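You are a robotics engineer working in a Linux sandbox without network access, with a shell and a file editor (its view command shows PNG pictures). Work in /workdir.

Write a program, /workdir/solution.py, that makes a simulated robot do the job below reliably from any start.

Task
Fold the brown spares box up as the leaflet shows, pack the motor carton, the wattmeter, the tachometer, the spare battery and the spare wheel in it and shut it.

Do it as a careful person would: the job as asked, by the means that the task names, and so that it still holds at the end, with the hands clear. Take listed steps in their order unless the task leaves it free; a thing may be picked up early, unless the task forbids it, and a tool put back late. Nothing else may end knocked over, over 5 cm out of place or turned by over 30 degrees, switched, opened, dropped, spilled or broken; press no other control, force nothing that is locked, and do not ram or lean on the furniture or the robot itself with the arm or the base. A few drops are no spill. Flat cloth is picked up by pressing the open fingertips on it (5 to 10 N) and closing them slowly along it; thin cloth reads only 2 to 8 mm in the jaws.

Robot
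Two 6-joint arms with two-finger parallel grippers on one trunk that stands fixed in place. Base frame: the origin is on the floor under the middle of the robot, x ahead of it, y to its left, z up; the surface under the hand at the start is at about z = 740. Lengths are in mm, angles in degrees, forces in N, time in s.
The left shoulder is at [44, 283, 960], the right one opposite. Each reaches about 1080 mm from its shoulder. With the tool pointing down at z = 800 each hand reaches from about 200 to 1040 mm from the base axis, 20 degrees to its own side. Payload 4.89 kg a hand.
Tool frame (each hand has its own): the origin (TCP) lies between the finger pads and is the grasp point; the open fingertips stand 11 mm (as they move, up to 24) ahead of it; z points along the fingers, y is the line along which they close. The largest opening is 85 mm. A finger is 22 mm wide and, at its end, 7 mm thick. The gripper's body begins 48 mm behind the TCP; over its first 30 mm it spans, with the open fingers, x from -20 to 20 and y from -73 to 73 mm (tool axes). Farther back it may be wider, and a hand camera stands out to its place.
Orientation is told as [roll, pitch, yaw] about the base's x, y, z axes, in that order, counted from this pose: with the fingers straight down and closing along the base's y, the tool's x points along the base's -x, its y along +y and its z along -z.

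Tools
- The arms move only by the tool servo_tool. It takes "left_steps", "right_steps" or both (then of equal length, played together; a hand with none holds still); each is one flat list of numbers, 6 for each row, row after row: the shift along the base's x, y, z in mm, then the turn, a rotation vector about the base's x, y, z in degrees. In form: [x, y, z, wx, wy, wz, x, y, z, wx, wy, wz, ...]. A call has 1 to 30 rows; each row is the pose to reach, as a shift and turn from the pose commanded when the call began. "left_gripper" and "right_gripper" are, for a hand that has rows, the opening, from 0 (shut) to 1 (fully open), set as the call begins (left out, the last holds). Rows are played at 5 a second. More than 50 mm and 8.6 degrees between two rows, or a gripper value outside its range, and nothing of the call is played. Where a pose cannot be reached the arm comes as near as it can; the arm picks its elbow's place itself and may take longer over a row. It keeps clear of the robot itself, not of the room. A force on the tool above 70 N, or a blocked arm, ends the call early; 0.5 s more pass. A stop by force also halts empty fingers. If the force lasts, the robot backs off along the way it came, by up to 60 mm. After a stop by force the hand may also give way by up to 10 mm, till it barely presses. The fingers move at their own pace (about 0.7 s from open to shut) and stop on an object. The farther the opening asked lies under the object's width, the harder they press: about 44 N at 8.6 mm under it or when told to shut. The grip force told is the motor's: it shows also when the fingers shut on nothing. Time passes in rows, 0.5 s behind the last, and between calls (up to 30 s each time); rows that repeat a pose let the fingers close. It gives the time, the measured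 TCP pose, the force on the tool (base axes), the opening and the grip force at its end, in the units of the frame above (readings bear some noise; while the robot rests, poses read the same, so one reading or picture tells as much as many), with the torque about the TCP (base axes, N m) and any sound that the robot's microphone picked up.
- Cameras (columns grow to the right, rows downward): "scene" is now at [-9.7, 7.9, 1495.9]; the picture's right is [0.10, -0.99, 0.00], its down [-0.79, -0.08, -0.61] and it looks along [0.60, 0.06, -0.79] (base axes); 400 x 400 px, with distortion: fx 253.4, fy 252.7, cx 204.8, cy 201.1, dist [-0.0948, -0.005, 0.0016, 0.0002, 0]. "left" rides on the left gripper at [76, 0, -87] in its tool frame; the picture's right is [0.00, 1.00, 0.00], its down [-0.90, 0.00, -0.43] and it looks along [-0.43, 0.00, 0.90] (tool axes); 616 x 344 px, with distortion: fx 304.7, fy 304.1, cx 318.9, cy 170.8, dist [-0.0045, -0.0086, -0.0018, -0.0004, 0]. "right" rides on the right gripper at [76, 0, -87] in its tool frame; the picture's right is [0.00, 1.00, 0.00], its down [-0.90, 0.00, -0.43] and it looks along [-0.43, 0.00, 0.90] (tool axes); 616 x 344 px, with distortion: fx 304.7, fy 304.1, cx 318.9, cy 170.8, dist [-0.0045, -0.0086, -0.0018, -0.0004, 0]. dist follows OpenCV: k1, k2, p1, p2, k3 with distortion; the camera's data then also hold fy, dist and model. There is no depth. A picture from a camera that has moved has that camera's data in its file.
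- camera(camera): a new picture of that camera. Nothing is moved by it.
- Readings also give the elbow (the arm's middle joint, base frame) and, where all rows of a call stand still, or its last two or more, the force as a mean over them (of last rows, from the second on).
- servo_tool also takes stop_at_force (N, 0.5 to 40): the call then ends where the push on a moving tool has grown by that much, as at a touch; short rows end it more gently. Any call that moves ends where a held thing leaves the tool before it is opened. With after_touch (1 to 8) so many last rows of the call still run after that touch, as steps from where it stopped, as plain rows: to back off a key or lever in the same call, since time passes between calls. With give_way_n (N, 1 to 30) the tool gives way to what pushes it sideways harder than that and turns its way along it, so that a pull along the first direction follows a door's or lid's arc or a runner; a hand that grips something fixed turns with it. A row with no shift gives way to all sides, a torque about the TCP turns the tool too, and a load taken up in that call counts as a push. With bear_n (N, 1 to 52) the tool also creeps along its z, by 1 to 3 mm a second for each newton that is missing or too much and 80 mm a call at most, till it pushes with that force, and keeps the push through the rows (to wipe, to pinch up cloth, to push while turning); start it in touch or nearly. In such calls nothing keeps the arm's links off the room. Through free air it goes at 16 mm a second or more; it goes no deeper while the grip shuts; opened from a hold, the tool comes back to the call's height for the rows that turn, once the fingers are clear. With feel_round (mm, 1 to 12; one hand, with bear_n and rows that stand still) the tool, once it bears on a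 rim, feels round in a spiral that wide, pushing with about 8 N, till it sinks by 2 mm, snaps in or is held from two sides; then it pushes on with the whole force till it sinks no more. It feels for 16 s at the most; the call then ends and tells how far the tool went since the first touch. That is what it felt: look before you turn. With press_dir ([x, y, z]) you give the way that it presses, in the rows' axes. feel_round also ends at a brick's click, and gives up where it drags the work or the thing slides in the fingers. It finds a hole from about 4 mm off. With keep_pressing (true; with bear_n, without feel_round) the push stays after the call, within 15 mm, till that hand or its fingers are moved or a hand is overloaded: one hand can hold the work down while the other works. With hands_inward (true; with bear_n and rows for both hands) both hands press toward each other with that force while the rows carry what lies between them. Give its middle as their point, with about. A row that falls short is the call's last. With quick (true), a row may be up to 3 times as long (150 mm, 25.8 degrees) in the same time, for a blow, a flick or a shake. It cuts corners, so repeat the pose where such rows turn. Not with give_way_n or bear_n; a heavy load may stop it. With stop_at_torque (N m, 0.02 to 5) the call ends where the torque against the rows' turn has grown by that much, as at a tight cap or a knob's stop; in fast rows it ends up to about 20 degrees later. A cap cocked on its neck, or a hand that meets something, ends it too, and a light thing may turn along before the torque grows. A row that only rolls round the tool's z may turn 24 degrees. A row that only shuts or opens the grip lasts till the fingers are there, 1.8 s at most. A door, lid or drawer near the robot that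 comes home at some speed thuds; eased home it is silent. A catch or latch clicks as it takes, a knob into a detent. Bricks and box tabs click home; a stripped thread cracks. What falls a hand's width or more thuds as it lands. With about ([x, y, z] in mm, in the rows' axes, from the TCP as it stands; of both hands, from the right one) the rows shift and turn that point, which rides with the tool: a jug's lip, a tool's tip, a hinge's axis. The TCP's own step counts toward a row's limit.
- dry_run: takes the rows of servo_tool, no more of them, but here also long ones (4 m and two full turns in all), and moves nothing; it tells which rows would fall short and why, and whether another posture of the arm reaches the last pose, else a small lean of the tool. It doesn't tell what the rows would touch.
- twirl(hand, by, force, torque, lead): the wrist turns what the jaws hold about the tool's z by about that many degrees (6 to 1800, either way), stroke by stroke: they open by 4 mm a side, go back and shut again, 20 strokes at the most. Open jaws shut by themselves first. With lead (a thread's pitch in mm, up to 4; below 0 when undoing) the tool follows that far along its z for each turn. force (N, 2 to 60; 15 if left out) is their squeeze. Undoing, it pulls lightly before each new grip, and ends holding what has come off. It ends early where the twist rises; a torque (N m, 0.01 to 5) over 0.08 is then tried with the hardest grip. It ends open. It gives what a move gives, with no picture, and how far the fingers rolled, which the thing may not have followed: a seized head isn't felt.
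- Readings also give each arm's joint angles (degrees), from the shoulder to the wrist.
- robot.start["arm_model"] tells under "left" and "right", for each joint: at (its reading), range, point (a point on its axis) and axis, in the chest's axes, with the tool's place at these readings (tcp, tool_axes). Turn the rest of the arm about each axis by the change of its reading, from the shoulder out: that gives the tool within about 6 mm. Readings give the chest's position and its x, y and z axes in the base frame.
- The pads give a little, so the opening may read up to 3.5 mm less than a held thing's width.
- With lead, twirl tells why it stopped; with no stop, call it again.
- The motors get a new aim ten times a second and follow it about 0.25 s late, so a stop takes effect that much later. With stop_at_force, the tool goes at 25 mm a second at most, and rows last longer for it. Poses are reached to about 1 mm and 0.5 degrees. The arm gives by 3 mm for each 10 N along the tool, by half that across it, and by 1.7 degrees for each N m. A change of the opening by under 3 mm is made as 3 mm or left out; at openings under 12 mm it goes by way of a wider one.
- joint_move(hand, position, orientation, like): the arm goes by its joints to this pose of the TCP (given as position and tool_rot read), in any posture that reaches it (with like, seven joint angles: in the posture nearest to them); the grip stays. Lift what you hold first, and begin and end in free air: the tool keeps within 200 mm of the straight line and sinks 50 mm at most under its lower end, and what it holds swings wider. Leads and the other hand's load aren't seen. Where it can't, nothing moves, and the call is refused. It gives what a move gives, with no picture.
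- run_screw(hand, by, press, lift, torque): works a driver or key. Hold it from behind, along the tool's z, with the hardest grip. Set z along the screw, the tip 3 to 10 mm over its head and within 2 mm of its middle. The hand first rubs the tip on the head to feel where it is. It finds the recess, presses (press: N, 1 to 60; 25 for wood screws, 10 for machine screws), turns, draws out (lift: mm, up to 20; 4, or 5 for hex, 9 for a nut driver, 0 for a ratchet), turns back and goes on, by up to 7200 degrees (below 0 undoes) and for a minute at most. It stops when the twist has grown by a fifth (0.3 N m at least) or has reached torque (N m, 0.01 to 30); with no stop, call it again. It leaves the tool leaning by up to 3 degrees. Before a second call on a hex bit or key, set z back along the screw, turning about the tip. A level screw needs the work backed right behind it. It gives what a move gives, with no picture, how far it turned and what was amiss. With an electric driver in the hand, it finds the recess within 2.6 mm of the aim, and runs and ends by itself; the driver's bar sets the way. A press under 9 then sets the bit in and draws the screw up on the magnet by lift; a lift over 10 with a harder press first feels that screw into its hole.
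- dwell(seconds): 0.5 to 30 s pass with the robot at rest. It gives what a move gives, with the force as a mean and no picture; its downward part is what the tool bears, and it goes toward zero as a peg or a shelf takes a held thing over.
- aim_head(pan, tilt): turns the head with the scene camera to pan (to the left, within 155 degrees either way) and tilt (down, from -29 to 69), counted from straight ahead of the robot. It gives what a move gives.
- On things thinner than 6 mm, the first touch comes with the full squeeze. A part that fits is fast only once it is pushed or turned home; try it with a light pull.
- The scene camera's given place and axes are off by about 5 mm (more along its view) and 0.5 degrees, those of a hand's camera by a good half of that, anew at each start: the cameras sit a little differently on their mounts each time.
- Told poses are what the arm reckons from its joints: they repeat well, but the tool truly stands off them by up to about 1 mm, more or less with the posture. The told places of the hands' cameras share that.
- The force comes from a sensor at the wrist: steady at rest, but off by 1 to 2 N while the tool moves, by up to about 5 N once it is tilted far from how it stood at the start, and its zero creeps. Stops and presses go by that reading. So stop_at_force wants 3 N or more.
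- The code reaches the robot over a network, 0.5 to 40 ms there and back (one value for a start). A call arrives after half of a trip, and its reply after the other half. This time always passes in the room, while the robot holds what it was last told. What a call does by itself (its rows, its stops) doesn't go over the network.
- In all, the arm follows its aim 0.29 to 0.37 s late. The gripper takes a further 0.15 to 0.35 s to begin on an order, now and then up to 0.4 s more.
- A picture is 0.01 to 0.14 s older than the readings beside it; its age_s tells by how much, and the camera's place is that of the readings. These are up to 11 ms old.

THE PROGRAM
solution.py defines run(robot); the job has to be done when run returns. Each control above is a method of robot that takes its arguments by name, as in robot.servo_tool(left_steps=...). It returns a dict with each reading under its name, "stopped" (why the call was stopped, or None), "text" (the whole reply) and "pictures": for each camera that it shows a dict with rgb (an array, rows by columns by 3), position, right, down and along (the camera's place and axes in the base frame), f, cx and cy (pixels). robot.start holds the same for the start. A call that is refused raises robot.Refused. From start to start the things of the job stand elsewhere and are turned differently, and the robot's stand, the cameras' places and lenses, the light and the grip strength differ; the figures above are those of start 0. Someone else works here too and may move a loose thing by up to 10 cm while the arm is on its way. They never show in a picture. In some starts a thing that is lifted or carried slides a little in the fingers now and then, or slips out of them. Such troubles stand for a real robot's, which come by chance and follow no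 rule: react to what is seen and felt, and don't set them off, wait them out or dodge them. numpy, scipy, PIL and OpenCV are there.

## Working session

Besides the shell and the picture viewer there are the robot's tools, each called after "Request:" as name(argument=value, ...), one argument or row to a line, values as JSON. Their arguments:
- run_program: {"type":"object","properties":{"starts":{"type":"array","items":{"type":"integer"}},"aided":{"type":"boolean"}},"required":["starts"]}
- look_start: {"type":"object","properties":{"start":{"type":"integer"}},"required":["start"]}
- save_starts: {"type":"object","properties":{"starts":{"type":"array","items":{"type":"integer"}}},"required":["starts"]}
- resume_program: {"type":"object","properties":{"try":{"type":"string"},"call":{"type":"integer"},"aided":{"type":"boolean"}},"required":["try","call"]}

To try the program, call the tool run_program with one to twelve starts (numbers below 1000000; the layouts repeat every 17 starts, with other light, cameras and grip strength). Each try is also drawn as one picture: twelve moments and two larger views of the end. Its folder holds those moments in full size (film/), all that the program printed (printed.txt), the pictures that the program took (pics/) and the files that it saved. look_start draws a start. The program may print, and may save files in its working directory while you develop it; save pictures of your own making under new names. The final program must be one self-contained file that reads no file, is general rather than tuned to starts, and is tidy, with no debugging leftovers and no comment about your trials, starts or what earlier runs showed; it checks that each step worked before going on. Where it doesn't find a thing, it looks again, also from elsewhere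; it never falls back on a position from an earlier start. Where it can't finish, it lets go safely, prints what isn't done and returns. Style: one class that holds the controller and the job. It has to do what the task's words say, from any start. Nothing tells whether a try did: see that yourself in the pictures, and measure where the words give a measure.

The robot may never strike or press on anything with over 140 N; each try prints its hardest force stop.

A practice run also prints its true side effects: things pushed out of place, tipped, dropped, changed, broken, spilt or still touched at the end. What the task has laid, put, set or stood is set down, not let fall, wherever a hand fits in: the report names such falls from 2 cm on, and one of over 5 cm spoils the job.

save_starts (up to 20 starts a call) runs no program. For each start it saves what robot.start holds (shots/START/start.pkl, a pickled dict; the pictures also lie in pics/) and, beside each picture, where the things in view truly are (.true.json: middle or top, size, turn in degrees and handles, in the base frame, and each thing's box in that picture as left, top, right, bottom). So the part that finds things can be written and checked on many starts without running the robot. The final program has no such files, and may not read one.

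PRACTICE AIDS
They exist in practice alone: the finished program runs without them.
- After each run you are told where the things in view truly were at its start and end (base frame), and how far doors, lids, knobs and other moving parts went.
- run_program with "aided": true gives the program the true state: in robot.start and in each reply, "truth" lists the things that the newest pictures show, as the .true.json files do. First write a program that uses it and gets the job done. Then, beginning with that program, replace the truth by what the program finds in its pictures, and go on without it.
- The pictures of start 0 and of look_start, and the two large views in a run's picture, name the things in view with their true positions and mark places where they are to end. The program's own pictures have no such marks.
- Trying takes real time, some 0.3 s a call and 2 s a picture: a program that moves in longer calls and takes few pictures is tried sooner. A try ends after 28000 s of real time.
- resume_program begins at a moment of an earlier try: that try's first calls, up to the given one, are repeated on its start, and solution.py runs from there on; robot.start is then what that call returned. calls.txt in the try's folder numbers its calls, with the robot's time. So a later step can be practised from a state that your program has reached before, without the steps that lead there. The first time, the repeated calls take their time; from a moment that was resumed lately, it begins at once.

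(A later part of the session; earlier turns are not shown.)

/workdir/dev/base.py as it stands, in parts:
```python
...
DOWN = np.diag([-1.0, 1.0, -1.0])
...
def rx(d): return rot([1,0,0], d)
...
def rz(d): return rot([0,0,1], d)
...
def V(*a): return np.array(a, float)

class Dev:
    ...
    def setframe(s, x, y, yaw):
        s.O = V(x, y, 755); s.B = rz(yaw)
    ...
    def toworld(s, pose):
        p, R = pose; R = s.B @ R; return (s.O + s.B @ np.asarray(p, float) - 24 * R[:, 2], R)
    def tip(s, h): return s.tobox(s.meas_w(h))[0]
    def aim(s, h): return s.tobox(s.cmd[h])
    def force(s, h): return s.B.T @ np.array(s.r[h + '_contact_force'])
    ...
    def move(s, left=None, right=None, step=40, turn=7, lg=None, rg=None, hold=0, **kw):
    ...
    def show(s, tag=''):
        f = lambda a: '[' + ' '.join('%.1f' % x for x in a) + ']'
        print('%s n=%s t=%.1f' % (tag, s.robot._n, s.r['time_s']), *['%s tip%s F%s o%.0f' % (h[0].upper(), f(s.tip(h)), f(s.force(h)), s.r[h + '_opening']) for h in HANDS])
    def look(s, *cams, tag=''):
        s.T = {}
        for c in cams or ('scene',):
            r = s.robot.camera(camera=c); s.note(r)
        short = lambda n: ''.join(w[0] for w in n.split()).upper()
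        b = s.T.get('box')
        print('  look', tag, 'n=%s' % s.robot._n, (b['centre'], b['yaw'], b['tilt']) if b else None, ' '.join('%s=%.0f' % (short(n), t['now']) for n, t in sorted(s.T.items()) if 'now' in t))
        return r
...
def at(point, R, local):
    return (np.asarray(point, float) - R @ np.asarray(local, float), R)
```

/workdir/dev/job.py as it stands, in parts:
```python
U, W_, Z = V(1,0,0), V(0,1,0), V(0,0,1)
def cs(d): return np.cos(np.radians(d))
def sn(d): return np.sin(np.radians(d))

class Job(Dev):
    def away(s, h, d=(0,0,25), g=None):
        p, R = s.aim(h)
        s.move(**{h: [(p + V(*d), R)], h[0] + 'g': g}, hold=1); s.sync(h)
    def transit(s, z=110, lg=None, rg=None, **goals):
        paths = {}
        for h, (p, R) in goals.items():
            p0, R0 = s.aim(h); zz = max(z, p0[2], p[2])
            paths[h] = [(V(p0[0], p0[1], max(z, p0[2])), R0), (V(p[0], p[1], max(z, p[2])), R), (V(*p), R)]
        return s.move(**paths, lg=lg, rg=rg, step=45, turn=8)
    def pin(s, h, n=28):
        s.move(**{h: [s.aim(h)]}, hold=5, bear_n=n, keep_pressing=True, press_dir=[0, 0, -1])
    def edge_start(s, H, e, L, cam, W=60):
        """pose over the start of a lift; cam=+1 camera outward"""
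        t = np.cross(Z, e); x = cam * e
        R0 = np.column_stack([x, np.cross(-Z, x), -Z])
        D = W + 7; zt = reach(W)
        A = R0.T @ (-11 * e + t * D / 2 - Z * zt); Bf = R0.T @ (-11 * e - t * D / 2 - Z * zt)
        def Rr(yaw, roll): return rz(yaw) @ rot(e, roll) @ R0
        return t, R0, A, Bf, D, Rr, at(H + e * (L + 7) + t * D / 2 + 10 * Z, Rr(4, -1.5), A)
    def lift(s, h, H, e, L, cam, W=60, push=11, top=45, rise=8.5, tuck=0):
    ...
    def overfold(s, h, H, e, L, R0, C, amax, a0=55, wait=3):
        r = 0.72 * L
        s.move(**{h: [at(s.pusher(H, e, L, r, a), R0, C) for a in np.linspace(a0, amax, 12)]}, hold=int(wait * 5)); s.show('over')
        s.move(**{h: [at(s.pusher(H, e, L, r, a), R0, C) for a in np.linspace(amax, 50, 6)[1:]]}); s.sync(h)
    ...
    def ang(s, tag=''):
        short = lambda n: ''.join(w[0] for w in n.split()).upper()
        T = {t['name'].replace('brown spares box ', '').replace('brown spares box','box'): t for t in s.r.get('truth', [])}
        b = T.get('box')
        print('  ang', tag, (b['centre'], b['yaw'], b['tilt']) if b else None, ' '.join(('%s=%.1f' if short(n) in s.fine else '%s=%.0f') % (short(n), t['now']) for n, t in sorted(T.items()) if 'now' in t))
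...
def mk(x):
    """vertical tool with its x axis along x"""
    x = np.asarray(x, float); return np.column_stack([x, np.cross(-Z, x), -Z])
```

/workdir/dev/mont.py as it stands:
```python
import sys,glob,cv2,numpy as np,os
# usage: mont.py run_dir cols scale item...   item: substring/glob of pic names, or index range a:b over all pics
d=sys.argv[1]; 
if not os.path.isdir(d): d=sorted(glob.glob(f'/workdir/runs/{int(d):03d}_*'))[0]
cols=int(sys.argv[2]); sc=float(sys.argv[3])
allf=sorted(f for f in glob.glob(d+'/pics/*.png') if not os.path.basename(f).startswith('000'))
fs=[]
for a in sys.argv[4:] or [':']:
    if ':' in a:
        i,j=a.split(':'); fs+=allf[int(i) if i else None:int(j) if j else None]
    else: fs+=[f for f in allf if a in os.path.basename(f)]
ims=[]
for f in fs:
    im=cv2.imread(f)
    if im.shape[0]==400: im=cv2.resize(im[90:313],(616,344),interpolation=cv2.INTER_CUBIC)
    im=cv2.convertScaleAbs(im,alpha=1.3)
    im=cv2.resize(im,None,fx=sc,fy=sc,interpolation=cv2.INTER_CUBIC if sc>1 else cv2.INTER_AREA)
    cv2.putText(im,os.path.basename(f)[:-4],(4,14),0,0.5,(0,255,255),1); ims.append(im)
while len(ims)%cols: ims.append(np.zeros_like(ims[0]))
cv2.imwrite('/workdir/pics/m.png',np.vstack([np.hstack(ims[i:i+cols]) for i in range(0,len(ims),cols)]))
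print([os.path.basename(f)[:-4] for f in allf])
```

```bash
cd /workdir
cat > dev/e14.py <<'EOF'
def run(robot):
    s = Job(robot); s.setframe(573,-150,-0.6)
    s.cmd['right']=s.toworld((s.tip('right'),rx(20)@DOWN))
    s.away('right',(0,-15,80))
    RL=rx(-20)@DOWN
    H=V(0,-96.5,0); L=281.5
    s.transit(right=s.edge_start(H,-W_,L,-1,60)[-1], rg=60/85)
    s.transit(left=(V(0,-25,12),RL), lg=0)
    s.pin('left',25); s.look('right')
    R0,C=s.lift('right',H,-W_,L,-1,60,push=8,top=6); s.ang()
    def P(a,t,ov,r=L-1.5): return at(H-W_*r*cs(a)+Z*r*sn(a), rx(t)@R0, C-V(0,0,ov))
    s.move(right=[P(7,15,11),P(8,30,12),P(9,50,13),P(11,50,22)],step=10); s.show('under'); s.ang()
    s.move(right=[P(a,50,26) for a in (20,30,40)],step=25); s.show('40'); s.ang()
    s.look('scene')
    s.move(right=[P(a,t,30) for a,t in ((50,45),(60,38),(70,30),(80,25),(90,20),(100,15),(106,15))],step=25,hold=5); s.show('up'); s.ang()
    s.move(right=[P(a,t,30) for a,t in ((80,20),(65,30),(50,35))],step=35); s.show('back'); s.ang()
    s.look('scene')
    s.move(right=[(V(0,-300,310),R0),(V(0,-140,310),DOWN),(V(0,-140,215),DOWN)],rg=0); s.show('over'); s.ang()
    s.move(right=[(H+V(0,-205*cs(a)+10*sn(a),205*sn(a)+3),rx(20*(1-a/70))@DOWN) for a in (70,60,50,40,30,20,10,0)],step=25,hold=15); s.show('flat'); s.ang()
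    s.away('right',(0,-15,110)); s.look('right','scene')
    s.away('left',(0,15,70)); s.look('right','scene')
    s.transit(left=(V(10,-195,12),RL),right=(V(-60,-340,110),DOWN))
    s.pin('left',35); s.show('pin'); s.look('right','scene')
EOF
cat dev/base.py dev/job.py dev/e14.py > solution.py
```

```text
(no output)
```

Request:
resume_program(
  try="026_start1",
  call=87,
  aided=true,
)

```text
start 1: the program ran to its end; ended at 241 s after 27 calls; force stops 0; side effects: order box lid is still touched; picture: runs/034_start1/film.png
truly, at the start (base frame, mm): brown spares box middle [640.0, -114.0, 756.0], turned 179.0 degrees; motor carton middle [733.0, 239.0, 766.0], turned -91.0 degrees; brown spares box inside top [640.0, -115.0, 758.0], turned 179.0 degrees; wattmeter middle [643.0, 240.0, 765.0], turned -91.0 degrees; tachometer middle [553.0, 240.0, 765.0], turned -91.0 degrees; spare battery middle [736.0, 128.0, 766.0], turned -178.0 degrees; spare wheel middle [562.0, 142.0, 763.0], turned -91.0 degrees; brown spares box right side middle [522.0, -113.0, 756.0], turned to 0.0 degrees (shut 90.0, open 0.0); brown spares box right back ear middle [521.0, -235.0, 756.0], turned to 0.0 degrees (shut 90.0, open 0.0); packing board middle [635.0, -155.0, 747.0], turned -91.0 degrees; brown spares box back wall middle [639.0, -237.0, 756.0], turned to -0.0 degrees (shut 90.0, open 0.0); brown spares box right front ear middle [523.0, 10.0, 756.0], turned to -0.0 degrees (shut 90.0, open 0.0); brown spares box front wall middle [641.0, 10.0, 756.0], turned to -0.0 degrees (shut 90.0, open 0.0); brown spares box right lid wing middle [530.0, -358.0, 756.0], turned to 0.0 degrees (shut 90.0, open 0.0); brown spares box wall top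 middle [641.0, 39.0, 756.0], turned to -0.0 degrees (shut 90.0, open 0.0); brown spares box left side middle [758.0, -115.0, 756.0], turned to 0.0 degrees (shut 90.0, open 0.0)
truly, at the end (base frame, mm): brown spares box middle [575.0, -150.0, 758.0], turned 180.0 degrees; brown spares box inside top [574.0, -152.0, 760.0], turned 180.0 degrees; brown spares box lid middle [573.0, -391.0, 756.0], turned to 0.4 degrees (shut 90.0, open 0.0); brown spares box back wall middle [574.0, -273.0, 757.0], turned to 0.4 degrees (shut 90.0, open 0.0); brown spares box right back ear middle [511.0, -247.0, 784.0], turned to 82.9 degrees (shut 90.0, open 0.0); brown spares box left lid wing middle [681.0, -395.0, 757.0], turned to 0.2 degrees (shut 90.0, open 0.0); brown spares box right lid wing middle [465.0, -394.0, 757.0], turned to 0.2 degrees (shut 90.0, open 0.0); brown spares box lid flap middle [573.0, -505.0, 757.0], turned to 1.3 degrees (shut 90.0, open 0.0); packing board middle [635.0, -156.0, 747.0], turned -91.0 degrees; brown spares box left side middle [666.0, -151.0, 785.0], turned to 89.1 degrees (shut 90.0, open 0.0); brown spares box right side middle [483.0, -150.0, 785.0], turned to 89.0 degrees (shut 90.0, open 0.0); brown spares box inner wall middle [575.0, -61.0, 787.0], turned to 92.4 degrees (shut 90.0, open 0.0); brown spares box wall top middle [575.0, -57.0, 813.0], turned to 86.8 degrees (shut 90.0, open 0.0); brown spares box front wall middle [575.0, -54.0, 786.0], turned to 89.5 degrees (shut 90.0, open 0.0); spares box leaflet middle [954.0, -128.0, 873.0], turned -84.0 degrees
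truly, parts that move: brown spares box right side turns from 90 (shut) to 0 (open) degrees: 0 at the start, 0 to 89.2 on the way, 89 at the end; brown spares box right back ear turns from 90 (shut) to 0 (open) degrees: 0 at the start, 0 to 90 on the way, 82.9 at the end; brown spares box back wall turns from 90 (shut) to 0 (open) degrees: -0 at the start, -0 to 90.5 on the way, 0.4 at the end; brown spares box right front ear turns from 90 (shut) to 0 (open) degrees: -0 at the start, -0 to 89.6 on the way, 89.6 at the end; brown spares box front wall turns from 90 (shut) to 0 (open) degrees: -0 at the start, -0 to 89.5 on the way, 89.5 at the end; brown spares box right lid wing turns from 90 (shut) to 0 (open) degrees: 0 at the start, 0 to 0.2 on the way, 0.2 at the end; brown spares box wall top turns from 90 (shut) to 0 (open) degrees: -0 at the start, -0 to 86.9 on the way, 86.8 at the end; brown spares box left side turns from 90 (shut) to 0 (open) degrees: 0 at the start, 0 to 89.2 on the way, 89.1 at the end
he tool changed']
down n=7 t=201.6 L tip[1.0 -25.4 3.8] F[-6.3 2.8 25.2] o0 R tip[0.6 -397.2 -4.9] F[-0.0 0.3 0.0] o61
bear n=8 t=204.4 L tip[1.2 -25.4 3.8] F[-6.1 3.3 25.3] o0 R tip[0.6 -390.2 -4.7] F[0.2 -8.6 0.0] o60
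   edge off -1.4 z -0.5
22 n=9 t=209.3 L tip[1.4 -25.2 3.8] F[-4.1 3.9 25.1] o0 R tip[-0.1 -389.3 20.5] F[0.0 -11.4 0.1] o60
  ang  ([574.0, -150.0, 756.0], 180.0, 0) BW=2 FW=89.5 IW=92.4 LLW=0 LS=89.1 L=6 LF=0 RBE=83 RLW=-0 RS=89.1 WT=86.9
under n=10 t=212.1 L tip[1.6 -25.3 3.6] F[-3.2 4.0 25.1] o0 R tip[-0.0 -355.3 27.0] F[-2.7 -1.5 -0.6] o60
  ang  ([574.0, -149.0, 756.0], 180.0, 0) BW=6 FW=89.5 IW=92.4 LLW=0 LS=89.1 L=6 LF=1 RBE=83 RLW=-0 RS=89.1 WT=86.9
40 n=11 t=214.0 L tip[1.7 -25.3 3.6] F[-3.0 2.6 24.5] o0 R tip[0.1 -291.5 151.6] F[-1.8 -0.3 -2.2] o60
  ang  ([574.0, -149.0, 756.0], 180.0, 0) BW=29 FW=89.5 IW=92.4 LLW=0 LS=89.1 L=14 LF=2 RBE=83 RLW=-0 RS=88.9 WT=86.9
  look  n=12 ([574.0, -149.0, 756.0], 180.0, 0) BW=29 FW=90 IW=92 LBE=84 LLW=0 LS=89 L=14 LF=2 RBE=83 RLW=-0 RS=89 WT=87
up n=13 t=218.4 L tip[1.8 -25.5 3.6] F[-2.6 3.1 24.6] o0 R tip[0.3 -18.1 231.8] F[-1.0 -1.1 0.7] o60
  ang  ([574.0, -150.0, 756.0], 180.0, 0) BW=90 FW=89.5 IW=92.4 LBE=90 LLW=0 LS=89.1 L=25 LF=2 RBE=90 RLW=-0 RS=89.0 WT=86.8
back n=14 t=220.9 L tip[2.0 -25.6 3.6] F[-2.5 3.5 24.9] o0 R tip[-0.2 -262.6 178.8] F[-1.4 -0.7 -0.6] o60
  ang  ([574.0, -150.0, 756.0], 180.0, 0) BW=43 FW=89.5 IW=92.4 LBE=86 LLW=0 LS=89.1 L=9 LF=2 RBE=86 RLW=-0 RS=89.0 WT=86.8
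  look  n=15 ([574.0, -150.0, 756.0], 180.0, 0) BW=43 FW=90 IW=92 LBE=86 LLW=0 LS=89 L=9 LF=2 RBE=86 RLW=-0 RS=89 WT=87
over n=16 t=225.8 L tip[2.1 -25.7 3.6] F[-2.1 2.1 24.4] o0 R tip[0.0 -137.8 214.3] F[0.3 0.4 0.0] o0
  ang  ([574.0, -150.0, 756.0], 180.0, 0) BW=30 FW=89.5 IW=92.4 LBE=84 LLW=0 LS=89.1 L=7 LF=1 RBE=84 RLW=-0 RS=89.0 WT=86.8
flat n=18 t=233.3 L tip[2.1 -25.9 3.7] F[-1.5 1.5 24.0] o0 R tip[-0.2 -298.7 3.9] F[-1.5 -0.2 2.3] o0
  ang  ([574.0, -150.0, 756.0], 180.0, 0) BW=0 FW=89.5 IW=92.4 LBE=84 LLW=0 LS=89.1 L=-0 LF=1 RBE=83 RLW=0 RS=89.0 WT=86.8
  look  n=21 ([574.0, -150.0, 756.0], 180.0, 0) BW=1 FW=90 IW=92 LBE=84 LFE=90 LS=89 L=2 LF=1 RBE=83 RS=89 WT=87
  look  n=24 ([574.0, -150.0, 756.0], 180.0, 0) BW=1 FW=90 IW=92 LBE=84 LFE=90 LS=89 L=2 LF=1 RBE=83 RS=89 WT=87
pin n=26 t=240.6 L tip[10.7 -195.3 3.5] F[-8.2 7.7 33.9] o0 R tip[-60.2 -339.2 109.8] F[0.5 -0.5 0.5] o0
  look  n=28 ([575.0, -150.0, 758.0], 180.0, 1) BW=0 FW=90 IW=92 LBE=84 LLW=0 LS=89 L=0 LF=1 RBE=83 RLW=0 RS=89 WT=87
```

```bash
cd /workdir && tail -1 runs/034_start1/calls.txt
cat > dev/e15.py <<'EOF'
def run(robot):
    s = Job(robot); s.setframe(575,-150,-0.5)
    RL=rx(-20)@DOWN; L=45
    s.cmd['left']=s.toworld((s.tip('left'),RL))
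    def leave(): s.away('left',(0,15,60)); s.transit(left=(V(0,-60,110),RL))
    for H,e,cam,pin,amax in ((V(-88,-268,0),-U,1,V(10,-195,12),162),(V(88,-268,0),U,-1,V(-10,-195,12),162),(V(0,-333.4,0),-W_,1,V(0,-235,12),116)):
        leave()
        s.transit(z=80,right=s.edge_start(H,e,L,cam)[-1], rg=60/85)
        s.transit(left=(pin,RL)); s.pin('left',33)
        R0,C=s.lift('right',H,e,L,cam)
        s.overfold('right',H,e,L,R0,C,amax,wait=5); s.look('right')
        b=s.T.get('box')
        if b: s.setframe(b['centre'][0],b['centre'][1],-0.8)
    leave()
    def F(be,la,ph=69,d=16):
        p=V(0,-96.5,1.5); a=0
        for l,b in ((53.5,be),(183.4,la),(d,ph)):
            a+=b; p=p+l*V(0,-cs(a),sn(a))
        return (p,rx(90-a)@DOWN)
    s.transit(z=90,right=F(0,0,d=60),rg=40/85)
    s.transit(left=(V(0,-25,12),RL)); s.pin('left',25)
    s.move(right=[F(0,0)]); s.move(right=[F(0,0)],rg=0,hold=3); s.show('pinch'); s.look('right')
    s.move(right=[F(b,l) for b,l in ((2,4),(8,8),(20,10),(35,10),(50,10),(56,10))],step=25,hold=10); s.show('60'); s.ang()
    s.look('scene')
    s.move(right=[F(b,l) for b,l in ((40,10),(25,8))],step=25); s.show('60'); s.ang()
    s.move(right=[F(25,8)],rg=.5,hold=3); s.move(right=[F(25,8,d=80)],hold=2); s.look('scene')
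EOF
cat dev/base.py dev/job.py dev/e15.py > solution.py
```

```text
114 240.7 s camera
```

Request:
resume_program(
  try="034_start1",
  call=114,
  aided=true,
)

```text
start 1: the program ran to its end; ended at 365 s after 53 calls; force stops 0; side effects: order box is still touched; picture: runs/035_start1/film.png
truly, at the start (base frame, mm): brown spares box middle [640.0, -114.0, 756.0], turned 179.0 degrees; motor carton middle [733.0, 239.0, 766.0], turned -91.0 degrees; brown spares box inside top [640.0, -115.0, 758.0], turned 179.0 degrees; wattmeter middle [643.0, 240.0, 765.0], turned -91.0 degrees; tachometer middle [553.0, 240.0, 765.0], turned -91.0 degrees; spare battery middle [736.0, 128.0, 766.0], turned -178.0 degrees; spare wheel middle [562.0, 142.0, 763.0], turned -91.0 degrees; brown spares box right side middle [522.0, -113.0, 756.0], turned to 0.0 degrees (shut 90.0, open 0.0); brown spares box right back ear middle [521.0, -235.0, 756.0], turned to 0.0 degrees (shut 90.0, open 0.0); packing board middle [635.0, -155.0, 747.0], turned -91.0 degrees; brown spares box back wall middle [639.0, -237.0, 756.0], turned to -0.0 degrees (shut 90.0, open 0.0); brown spares box right front ear middle [523.0, 10.0, 756.0], turned to -0.0 degrees (shut 90.0, open 0.0); brown spares box front wall middle [641.0, 10.0, 756.0], turned to -0.0 degrees (shut 90.0, open 0.0); brown spares box right lid wing middle [530.0, -358.0, 756.0], turned to 0.0 degrees (shut 90.0, open 0.0); brown spares box wall top middle [641.0, 39.0, 756.0], turned to -0.0 degrees (shut 90.0, open 0.0); brown spares box left side middle [758.0, -115.0, 756.0], turned to 0.0 degrees (shut 90.0, open 0.0)
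truly, at the end (base frame, mm): brown spares box middle [584.0, -156.0, 756.0], turned 179.0 degrees; spare battery middle [737.0, 128.0, 766.0], turned -178.0 degrees; spare wheel middle [563.0, 142.0, 763.0], turned -91.0 degrees; packing board middle [635.0, -156.0, 747.0], turned -91.0 degrees; brown spares box left side middle [676.0, -158.0, 783.0], turned to 89.0 degrees (shut 90.0, open 0.0); brown spares box right side middle [492.0, -155.0, 783.0], turned to 89.0 degrees (shut 90.0, open 0.0); brown spares box left back ear middle [645.0, -254.0, 783.0], turned to 84.3 degrees (shut 90.0, open 0.0); brown spares box right back ear middle [519.0, -252.0, 783.0], turned to 82.9 degrees (shut 90.0, open 0.0); brown spares box inner wall middle [585.0, -67.0, 784.0], turned to 92.6 degrees (shut 90.0, open 0.0); brown spares box back wall middle [581.0, -280.0, 758.0], turned to 3.4 degrees (shut 90.0, open 0.0); brown spares box front wall middle [585.0, -60.0, 783.0], turned to 89.5 degrees (shut 90.0, open 0.0); brown spares box wall top middle [585.0, -63.0, 810.0], turned to 86.6 degrees (shut 90.0, open 0.0); brown spares box lid flap middle [578.0, -493.0, 807.0], turned to 67.0 degrees (shut 90.0, open 0.0); brown spares box left lid wing middle [665.0, -399.0, 794.0], turned to 94.6 degrees (shut 90.0, open 0.0); brown spares box right lid wing middle [493.0, -396.0, 794.0], turned to 91.8 degrees (shut 90.0, open 0.0); brown spares box lid middle [579.0, -397.0, 773.0], turned to 4.9 degrees (shut 90.0, open 0.0)
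truly, parts that move: brown spares box right side turns from 90 (shut) to 0 (open) degrees: 0 at the start, 0 to 89.2 on the way, 89 at the end; brown spares box right back ear turns from 90 (shut) to 0 (open) degrees: 0 at the start, 0 to 90 on the way, 82.9 at the end; brown spares box back wall turns from 90 (shut) to 0 (open) degrees: -0 at the start, -0 to 90.5 on the way, 3.4 at the end; brown spares box right front ear turns from 90 (shut) to 0 (open) degrees: -0 at the start, -0 to 89.6 on the way, 89.6 at the end; brown spares box front wall turns from 90 (shut) to 0 (open) degrees: -0 at the start, -0 to 89.5 on the way, 89.5 at the end; brown spares box right lid wing turns from 90 (shut) to 0 (open) degrees: 0 at the start, 0 to 157.2 on the way, 91.8 at the end; brown spares box wall top turns from 90 (shut) to 0 (open) degrees: -0 at the start, -0 to 86.9 on the way, 86.6 at the end; brown spares box left side turns from 90 (shut) to 0 (open) degrees: 0 at the start, 0 to 89.2 on the way, 89 at the end
.5] o60
  look  n=14 ([577.0, -152.0, 757.0], 180.0, 1) BW=0 FW=90 IW=92 LLW=0 LS=89 L=0 LF=1 RBE=83 RLW=92 RS=89 WT=87
   # ['stopped in row 9 (right hand): the force on the tool changed']
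down n=20 t=285.6 L tip[-9.4 -195.9 3.8] F[-7.3 5.7 33.5] o0 R tip[151.6 -267.9 -5.1] F[-0.9 -0.4 1.4] o60
bear n=21 t=288.5 L tip[-9.7 -196.1 3.8] F[-7.8 4.5 33.6] o0 R tip[147.0 -267.9 -3.7] F[10.5 0.8 -0.3] o60
   edge off 0.4 z 0.5
22 n=22 t=293.8 L tip[-10.3 -196.9 3.6] F[-9.2 3.4 34.0] o0 R tip[143.8 -269.9 9.4] F[12.2 -1.3 -2.0] o60
top n=23 t=295.7 L tip[-10.4 -196.9 3.6] F[-8.7 3.2 33.3] o0 R tip[133.0 -270.1 24.9] F[9.1 -3.7 1.8] o61
over n=25 t=304.6 L tip[-9.9 -197.7 3.5] F[-6.0 0.3 32.7] o0 R tip[66.3 -267.5 8.0] F[3.2 -0.5 2.0] o60
  look  n=27 ([580.0, -154.0, 757.0], 179.0, 0) BW=0 FW=90 IW=92 LLW=95 LS=89 L=0 LF=1 RBE=83 RLW=92 RS=89 WT=87
   # ['stopped in row 8 (right hand): the force on the tool changed']
down n=33 t=319.6 L tip[0.4 -235.3 3.4] F[-6.8 6.0 33.6] o0 R tip[1.1 -397.4 -4.5] F[0.6 1.4 1.7] o60
bear n=34 t=322.4 L tip[0.6 -235.2 3.5] F[-5.5 6.0 33.0] o0 R tip[1.2 -390.8 -4.3] F[1.3 -10.2 -0.3] o60
   edge off -1.2 z -0.1
22 n=35 t=327.3 L tip[1.2 -235.0 3.4] F[-4.6 6.7 32.9] o0 R tip[0.2 -387.6 8.5] F[0.7 -11.3 0.4] o60
top n=36 t=329.2 L tip[1.4 -235.0 3.4] F[-4.2 6.6 32.9] o0 R tip[-0.2 -376.2 24.1] F[-0.5 -6.6 1.4] o60
over n=38 t=338.1 L tip[2.0 -235.8 3.6] F[-2.0 3.4 32.3] o0 R tip[0.3 -329.4 25.7] F[0.7 -2.3 -0.1] o60
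  look  n=40 ([583.0, -155.0, 757.0], 179.0, 0) BW=0 FW=90 IW=93 LLW=95 LS=89 L=0 LF=68 RBE=83 RLW=92 RS=89 WT=87
pinch n=47 t=353.4 L tip[0.5 -25.1 3.9] F[-5.9 2.2 25.2] o0 R tip[-0.4 -336.2 16.6] F[-0.9 5.9 0.1] o3
  look  n=48 ([583.0, -155.0, 756.0], 179.0, 0) BW=0 FW=90 IW=93 LBE=84 LLW=95 LS=89 L=2 LF=66 RBE=83 RLW=92 RS=89 WT=87
60 n=49 t=358.9 L tip[1.0 -25.9 3.8] F[-5.4 0.1 25.4] o0 R tip[-0.0 -189.0 222.4] F[4.0 5.0 -10.1] o3
  ang  ([583.0, -156.0, 756.0], 179.0, 0) BW=58 FW=89.5 IW=92.6 LBE=87 LLW=95 LS=89.0 L=9 LF=67 RBE=87 RLW=92 RS=89.0 WT=86.6
  look  n=50 ([583.0, -156.0, 756.0], 179.0, 0) BW=58 FW=90 IW=93 LBE=87 LLW=95 LS=89 L=9 LF=67 RBE=87 RLW=92 RS=89 WT=87
60 n=51 t=360.8 L tip[1.2 -26.0 3.9] F[-3.1 0.5 25.2] o0 R tip[0.3 -294.1 138.9] F[1.3 6.0 -3.5] o3
  ang  ([584.0, -156.0, 756.0], 179.0, 0) BW=28 FW=89.5 IW=92.6 LBE=84 LLW=95 LS=89.0 L=7 LF=67 RBE=83 RLW=92 RS=89.0 WT=86.6
  look  n=54 ([584.0, -156.0, 756.0], 179.0, 0) BW=3 FW=90 IW=93 LBE=84 LLW=95 LS=89 L=5 LF=67 RBE=83 RLW=92 RS=89 WT=87
```

```bash
cd /workdir && grep -v "^  *#" runs/035_start1/printed.txt | cut -c1-200 | grep -E "look|ang|pinch|60 |edge"; tail -1 runs/035_start1/calls.txt; python3 dev/mont.py 35 2 1.0 -4:
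```

```text
   edge off -3.4 z -6.1
  look  n=14 ([577.0, -152.0, 757.0], 180.0, 1) BW=0 FW=90 IW=92 LLW=0 LS=89 L=0 LF=1 RBE=83 RLW=92 RS=89 WT=87
   edge off 0.4 z 0.5
  look  n=27 ([580.0, -154.0, 757.0], 179.0, 0) BW=0 FW=90 IW=92 LLW=95 LS=89 L=0 LF=1 RBE=83 RLW=92 RS=89 WT=87
   edge off -1.2 z -0.1
  look  n=40 ([583.0, -155.0, 757.0], 179.0, 0) BW=0 FW=90 IW=93 LLW=95 LS=89 L=0 LF=68 RBE=83 RLW=92 RS=89 WT=87
pinch n=47 t=353.4 L tip[0.5 -25.1 3.9] F[-5.9 2.2 25.2] o0 R tip[-0.4 -336.2 16.6] F[-0.9 5.9 0.1] o3
  look  n=48 ([583.0, -155.0, 756.0], 179.0, 0) BW=0 FW=90 IW=93 LBE=84 LLW=95 LS=89 L=2 LF=66 RBE=83 RLW=92 RS=89 WT=87
60 n=49 t=358.9 L tip[1.0 -25.9 3.8] F[-5.4 0.1 25.4] o0 R tip[-0.0 -189.0 222.4] F[4.0 5.0 -10.1] o3
  ang  ([583.0, -156.0, 756.0], 179.0, 0) BW=58 FW=89.5 IW=92.6 LBE=87 LLW=95 LS=89.0 L=9 LF=67 RBE=87 RLW=92 RS=89.0 WT=86.6
  look  n=50 ([583.0, -156.0, 756.0], 179.0, 0) BW=58 FW=90 IW=93 LBE=87 LLW=95 LS=89 L=9 LF=67 RBE=87 RLW=92 RS=89 WT=87
60 n=51 t=360.8 L tip[1.2 -26.0 3.9] F[-3.1 0.5 25.2] o0 R tip[0.3 -294.1 138.9] F[1.3 6.0 -3.5] o3
  ang  ([584.0, -156.0, 756.0], 179.0, 0) BW=28 FW=89.5 IW=92.6 LBE=84 LLW=95 LS=89.0 L=7 LF=67 RBE=83 RLW=92 RS=89.0 WT=86.6
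  look  n=54 ([584.0, -156.0, 756.0], 179.0, 0) BW=3 FW=90 IW=93 LBE=84 LLW=95 LS=89 L=5 LF=67 RBE=83 RLW=92 RS=89 WT=87
167 364.8 s camera
['147_scene', '162_right', '177_right', '192_right', '200_right', '203_scene', '207_scene']
```

View /workdir/pics/m.png

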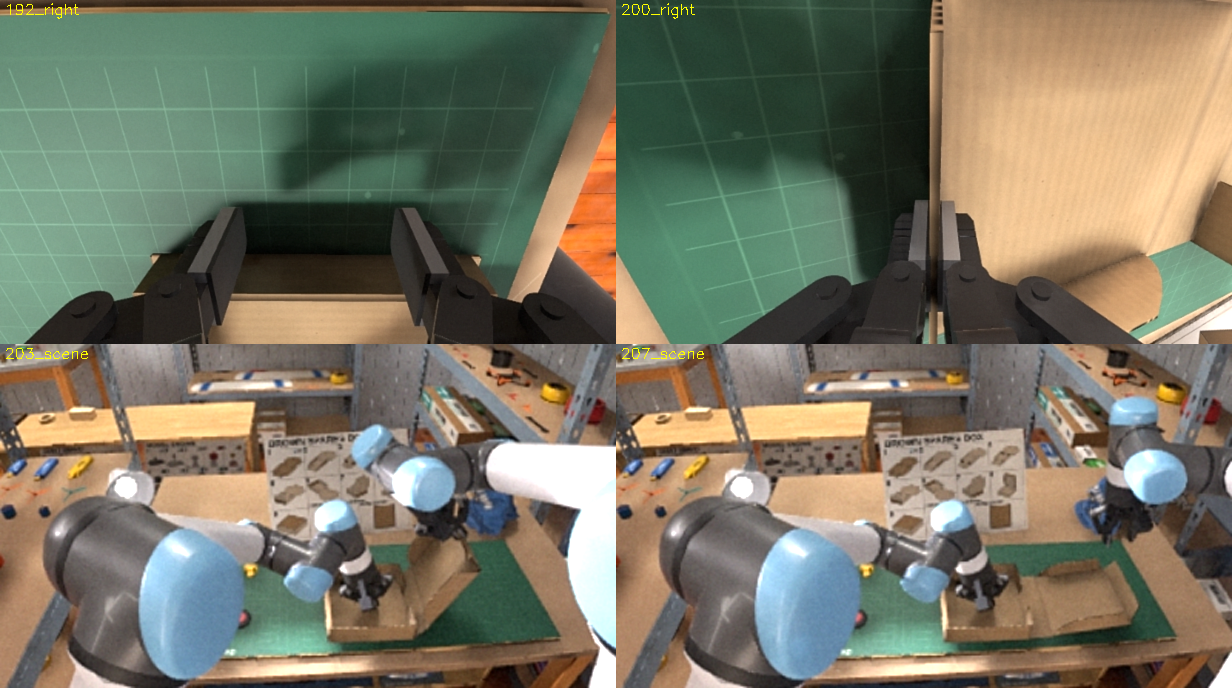

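```bash
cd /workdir
cat > dev/e16.py <<'EOF'
def run(robot):
    s = Job(robot); s.setframe(584,-156,-1.0)
    RL=rx(-20)@DOWN
    s.cmd['left']=s.toworld((s.tip('left'),RL))
    R0=mk(W_); C=V(11,0,0); H=V(0,-96.5,0); L=237
    def P(a,t,ov,r=L): return at(H-W_*r*cs(a)+Z*r*sn(a), rx(t)@R0, C-V(0,0,ov))
    s.transit(right=(V(0,-400,150),DOWN),rg=0)
    s.transit(right=(V(0,-375,10),rx(50)@R0))
    s.move(right=[(V(0,-320,10),rx(50)@R0)],step=10); s.show('under'); s.ang()
    s.move(right=[P(a,50,28) for a in (12,20,30,40)],step=25); s.show('40'); s.ang()
    s.move(right=[P(a,t,30) for a,t in ((50,45),(60,38),(70,30),(80,25),(90,20),(100,20),(108,20))],step=25,hold=20); s.show('up'); s.ang()
    s.move(right=[P(a,t,30) for a,t in ((90,20),(80,25),(65,35),(50,45),(35,50),(20,50))],step=20); s.show('back'); s.ang()
    s.move(right=[(V(0,-380,60),rx(50)@R0)]); s.look('scene')
    s.away('left',(0,15,70)); s.transit(left=(V(0,300,200),mk(W_))); s.look('left','scene')
    T=dict(s.T)
    def item(n):
        t=T[n]; p=s.B.T@(np.array(t['centre'])-s.O); return p,t['yaw']+1.0
    for n,w,goal,gy in (('motor carton',45,(-47,33),0),('wattmeter',42,(35,-49),-90),('tachometer',42,(-35,-49),-90),('spread',0,0,0),('spare battery',34,(0,-43),-90),('spare wheel',52,(30,45),-90)):
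        if n=='spread':
            R=mk(W_)
            s.transit(z=85,left=(V(0,-49,9),R),lg=0); s.show('sp')
            s.move(left=[(V(-26,-49,9),R),(V(26,-49,9),R),(V(0,-49,9),R)],step=8); s.show('sp')
            continue
        p,y=item(n); y=(y+135)%180-135
        if n=='spare wheel': y=-90
        R=rz(y)@DOWN
        s.transit(z=95,left=(V(p[0],p[1],4),R),lg=(w+16)/85)
        s.move(left=[s.aim('left')],hold=2); f0=s.force('left')
        s.move(left=[s.aim('left')],lg=0,hold=3); s.show(n)
        s.move(left=[(V(p[0],p[1],95),R)],hold=4); print('  weight',s.force('left')-f0)
        R=rz(gy)@DOWN
        s.transit(z=95,left=(V(*goal,16),R)); s.show('over')
        s.move(left=[(V(*goal,3),R)],step=2,stop_at_force=4); s.show('set')
        s.move(left=[s.aim('left')],lg=(w+7)/85,hold=2)
        s.move(left=[(V(*goal,95),R)])
    s.transit(left=(V(0,-30,170),mk(W_))); s.look('left','scene')
    for n in ('motor carton','wattmeter','tachometer','spare battery','spare wheel'):
        T=s.T
        if n in T: print(n,*item(n))
EOF
cat dev/base.py dev/job.py dev/e16.py > solution.py
```

```text
(no output)
```

Request:
resume_program(
  try="035_start1",
  call=167,
  aided=true,
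)

```text
start 1: the program ran to its end; ended at 486 s after 58 calls; force stops 0; side effects: spare wheel was let fall 3 cm into its place; picture: runs/036_start1/film.png
truly, at the start (base frame, mm): brown spares box middle [640.0, -114.0, 756.0], turned 179.0 degrees; motor carton middle [733.0, 239.0, 766.0], turned -91.0 degrees; brown spares box inside top [640.0, -115.0, 758.0], turned 179.0 degrees; wattmeter middle [643.0, 240.0, 765.0], turned -91.0 degrees; tachometer middle [553.0, 240.0, 765.0], turned -91.0 degrees; spare battery middle [736.0, 128.0, 766.0], turned -178.0 degrees; spare wheel middle [562.0, 142.0, 763.0], turned -91.0 degrees; brown spares box right side middle [522.0, -113.0, 756.0], turned to 0.0 degrees (shut 90.0, open 0.0); brown spares box right back ear middle [521.0, -235.0, 756.0], turned to 0.0 degrees (shut 90.0, open 0.0); packing board middle [635.0, -155.0, 747.0], turned -91.0 degrees; brown spares box back wall middle [639.0, -237.0, 756.0], turned to -0.0 degrees (shut 90.0, open 0.0); brown spares box right front ear middle [523.0, 10.0, 756.0], turned to -0.0 degrees (shut 90.0, open 0.0); brown spares box front wall middle [641.0, 10.0, 756.0], turned to -0.0 degrees (shut 90.0, open 0.0); brown spares box right lid wing middle [530.0, -358.0, 756.0], turned to 0.0 degrees (shut 90.0, open 0.0); brown spares box wall top middle [641.0, 39.0, 756.0], turned to -0.0 degrees (shut 90.0, open 0.0); brown spares box left side middle [758.0, -115.0, 756.0], turned to 0.0 degrees (shut 90.0, open 0.0)
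truly, at the end (base frame, mm): brown spares box middle [586.0, -155.0, 756.0], turned 178.0 degrees; motor carton middle [539.0, -122.0, 769.0], turned -1.0 degrees; brown spares box inside top [586.0, -156.0, 758.0], turned 178.0 degrees; wattmeter middle [641.0, -206.0, 768.0], turned -90.0 degrees; tachometer middle [526.0, -204.0, 768.0], turned -92.0 degrees; spare battery middle [584.0, -198.0, 769.0], turned 89.0 degrees; brown spares box lid flap middle [578.0, -416.0, 938.0], turned to 65.7 degrees (shut 90.0, open 0.0); brown spares box wall top middle [589.0, -61.0, 810.0], turned to 86.5 degrees (shut 90.0, open 0.0); brown spares box right back ear middle [521.0, -249.0, 783.0], turned to 84.8 degrees (shut 90.0, open 0.0); brown spares box left back ear middle [646.0, -252.0, 783.0], turned to 84.8 degrees (shut 90.0, open 0.0); brown spares box right side middle [494.0, -152.0, 783.0], turned to 89.0 degrees (shut 90.0, open 0.0); brown spares box left side middle [678.0, -157.0, 783.0], turned to 89.0 degrees (shut 90.0, open 0.0); brown spares box back wall middle [583.0, -272.0, 773.0], turned to 37.4 degrees (shut 90.0, open 0.0); brown spares box lid middle [580.0, -358.0, 853.0], turned to 7.4 degrees (shut 90.0, open 0.0); brown spares box right lid wing middle [494.0, -344.0, 871.0], turned to 91.8 degrees (shut 90.0, open 0.0); brown spares box left lid wing middle [666.0, -349.0, 870.0], turned to 94.6 degrees (shut 90.0, open 0.0)
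truly, parts that move: brown spares box right side turns from 90 (shut) to 0 (open) degrees: 0 at the start, 0 to 89 on the way, 89 at the end; brown spares box right back ear turns from 90 (shut) to 0 (open) degrees: 0 at the start, 0 to 90.1 on the way, 84.8 at the end; brown spares box back wall turns from 90 (shut) to 0 (open) degrees: -0 at the start, -0 to 90.5 on the way, 37.4 at the end; brown spares box right front ear turns from 90 (shut) to 0 (open) degrees: -0 at the start, -0 to -0 on the way, -0 at the end; brown spares box front wall turns from 90 (shut) to 0 (open) degrees: -0 at the start, -0 to 89.5 on the way, 89.5 at the end; brown spares box right lid wing turns from 90 (shut) to 0 (open) degrees: 0 at the start, 0 to 157.2 on the way, 91.8 at the end; brown spares box wall top turns from 90 (shut) to 0 (open) degrees: -0 at the start, -0 to 86.8 on the way, 86.5 at the end; brown spares box left side turns from 90 (shut) to 0 (open) degrees: 0 at the start, 0 to 89.1 on the way, 89 at the end
0 L tip[-0.3 -48.8 9.1] F[-0.5 -0.9 -0.3] o0 R tip[0.3 -380.3 59.5] F[-1.6 -0.7 -0.3] o0
   # ['hardest press of base, trunk or arm so far: 50 N']
sp n=40 t=450.7 L tip[0.2 -48.7 8.8] F[1.2 0.3 -0.5] o0 R tip[0.2 -380.4 59.5] F[-1.5 -1.2 -0.5] o0
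   # ['hardest press of base, trunk or arm so far: 50 N']
   # ['hardest press of base, trunk or arm so far: 50 N']
   # ['hardest press of base, trunk or arm so far: 50 N']
spare battery n=43 t=458.1 L tip[147.4 286.9 4.3] F[-1.0 -0.4 -0.6] o34 R tip[0.2 -380.4 59.6] F[-2.3 -0.6 -0.2] o0
   # ['hardest press of base, trunk or arm so far: 50 N']
  weight [ 0.60165386 -0.08951333 -1.7       ]
   # ['hardest press of base, trunk or arm so far: 50 N']
over n=45 t=463.8 L tip[-0.2 -43.3 16.2] F[0.1 -0.4 -1.9] o34 R tip[0.1 -380.4 59.6] F[-2.0 -0.6 0.0] o0
   # ['hardest press of base, trunk or arm so far: 50 N', 'stopped in row 7 (left hand): the force on the tool changed ']
set n=46 t=465.8 L tip[0.2 -42.7 7.2] F[0.1 -0.8 -0.5] o34 R tip[0.3 -380.3 59.5] F[-2.1 -0.4 0.0] o0
   # ['hardest press of base, trunk or arm so far: 50 N']
   # ['hardest press of base, trunk or arm so far: 50 N']
   # ['hardest press of base, trunk or arm so far: 50 N']
   # ['hardest press of base, trunk or arm so far: 50 N']
   # ['hardest press of base, trunk or arm so far: 50 N']
spare wheel n=51 t=475.3 L tip[-25.8 297.9 5.7] F[1.5 -0.6 3.8] o40 R tip[0.3 -380.2 59.5] F[-1.8 -0.5 -0.4] o0
   # ['hardest press of base, trunk or arm so far: 50 N', 'stopped in row 5 (left hand): the held thing left the tool; ']
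  weight [-0.59816338 -0.11045621 -1.1       ]
   # ['hardest press of base, trunk or arm so far: 50 N']
over n=53 t=478.9 L tip[30.1 44.8 15.9] F[-0.1 -0.3 -0.6] o0 R tip[0.4 -380.1 59.5] F[-1.9 -0.6 -0.5] o0
   # ['hardest press of base, trunk or arm so far: 50 N']
set n=54 t=481.0 L tip[30.7 44.9 3.7] F[0.2 -0.5 -0.6] o0 R tip[0.4 -380.0 59.5] F[-2.0 -0.4 -0.7] o0
   # ['hardest press of base, trunk or arm so far: 50 N']
   # ['hardest press of base, trunk or arm so far: 50 N']
   # ['hardest press of base, trunk or arm so far: 50 N']
  look  n=59 ([586.0, -155.0, 756.0], 178.0, 0) BW=37 LBE=85 LLW=95 LS=89 L=7 LF=66 RBE=85 RLW=92 RS=89 WT=86
motor carton [-45.5865281   33.20946335  14.        ] 0.0
wattmeter [ 57.86393895 -48.99759759  13.        ] -89.0
tachometer [-57.15345081 -49.00492894  13.        ] -91.0
spare battery [  0.73300107 -41.9936032   14.        ] 90.0
spare wheel [-24.54697146 317.61997134   8.        ] -109.0
```

```bash
cd /workdir && cut -c1-150 runs/036_start1/printed.txt | head -32; tail -1 runs/036_start1/calls.txt; python3 dev/mont.py 36 2 1.0 -4:
```

```text
under n=4 t=373.1 L tip[0.5 -25.1 3.8] F[-2.3 -1.1 24.7] o0 R tip[0.2 -320.8 10.2] F[-2.3 -1.0 -0.4] o0
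  ang  ([584.0, -156.0, 756.0], 179.0, 0) BW=4 LBE=84 LLW=95 LS=89.0 L=5 LF=67 RBE=83 RLW=92 RS=89.0 WT=86.6
40 n=5 t=375.2 L tip[0.6 -25.1 3.8] F[-2.1 -1.0 24.4] o0 R tip[-0.3 -264.1 126.5] F[-2.5 -1.0 -0.9] o0
  ang  ([584.0, -156.0, 756.0], 179.0, 0) BW=32 LBE=84 LLW=95 LS=89.0 L=11 LF=67 RBE=84 RLW=92 RS=88.9 WT=86.6
   # ['the left wrist leant on something, up to 50 N', 'hardest press of base, trunk or arm so far: 50 N']
   # ['the left wrist leant on something, up to 49 N', 'hardest press of base, trunk or arm so far: 50 N']
up n=7 t=383.3 L tip[3.0 -21.8 3.6] F[-3.9 -5.1 23.6] o0 R tip[1.9 -42.6 198.4] F[-2.6 -56.3 9.7] o0
  ang  ([587.0, -154.0, 756.0], 178.0, 0) BW=90 LBE=90 LLW=95 LS=89.0 L=23 LF=66 RBE=90 RLW=92 RS=89.0 WT=86.5
   # ['the left wrist leant on something, up to 49 N', 'hardest press of base, trunk or arm so far: 50 N']
back n=8 t=387.8 L tip[2.7 -22.2 3.6] F[2.4 7.8 25.6] o0 R tip[0.1 -303.5 53.5] F[-1.7 -0.6 -0.5] o0
  ang  ([586.0, -155.0, 756.0], 178.0, 0) BW=38 LBE=85 LLW=95 LS=89.0 L=7 LF=66 RBE=85 RLW=92 RS=89.0 WT=86.5
   # ['hardest press of base, trunk or arm so far: 50 N']
  look  n=10 ([586.0, -155.0, 756.0], 178.0, 0) BW=38 LBE=85 LLW=95 LS=89 L=7 LF=66 RBE=85 RLW=92 RS=89 WT=86
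   # ['hardest press of base, trunk or arm so far: 50 N']
   # ['hardest press of base, trunk or arm so far: 50 N']
  look  n=14 ([586.0, -155.0, 756.0], 178.0, 0) BW=38 FW=90 LBE=85 LLW=95 L=7 LF=66 RBE=85 RLW=92 WT=86
   # ['hardest press of base, trunk or arm so far: 50 N']
   # ['hardest press of base, trunk or arm so far: 50 N']
   # ['hardest press of base, trunk or arm so far: 50 N']
motor carton n=17 t=400.4 L tip[143.5 396.4 4.1] F[-0.5 -0.2 -0.2] o45 R tip[0.1 -380.5 59.6] F[-1.5 -0.8 -0.2] o0
   # ['hardest press of base, trunk or arm so far: 50 N']
  weight [ 1.10157771 -0.08078712 -1.        ]
   # ['hardest press of base, trunk or arm so far: 50 N']
over n=19 t=406.1 L tip[-47.1 32.4 16.5] F[-0.1 -0.4 0.5] o45 R tip[0.0 -380.6 59.7] F[-2.1 -0.7 0.2] o0
   # ['hardest press of base, trunk or arm so far: 50 N', 'stopped in row 3 (left hand): the force on the tool changed ']
set n=20 t=407.2 L tip[-46.4 32.6 16.3] F[0.6 -0.1 0.9] o45 R tip[0.1 -380.5 59.6] F[-2.3 -0.7 -0.3] o0
   # ['hardest press of base, trunk or arm so far: 50 N']
   # ['hardest press of base, trunk or arm so far: 50 N']
   # ['hardest press of base, trunk or arm so far: 50 N']
   # ['hardest press of base, trunk or arm so far: 50 N']
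   # ['hardest press of base, trunk or arm so far: 50 N']
wattmeter n=25 t=417.3 L tip[52.9 396.0 4.2] F[-0.5 -0.0 -0.2] o42 R tip[0.1 -380.6 59.6] F[-2.1 -0.6 -0.2] o0
225 486.2 s camera
['209_scene', '219_scene', '222_left', '223_scene', '270_left', '271_scene']
```

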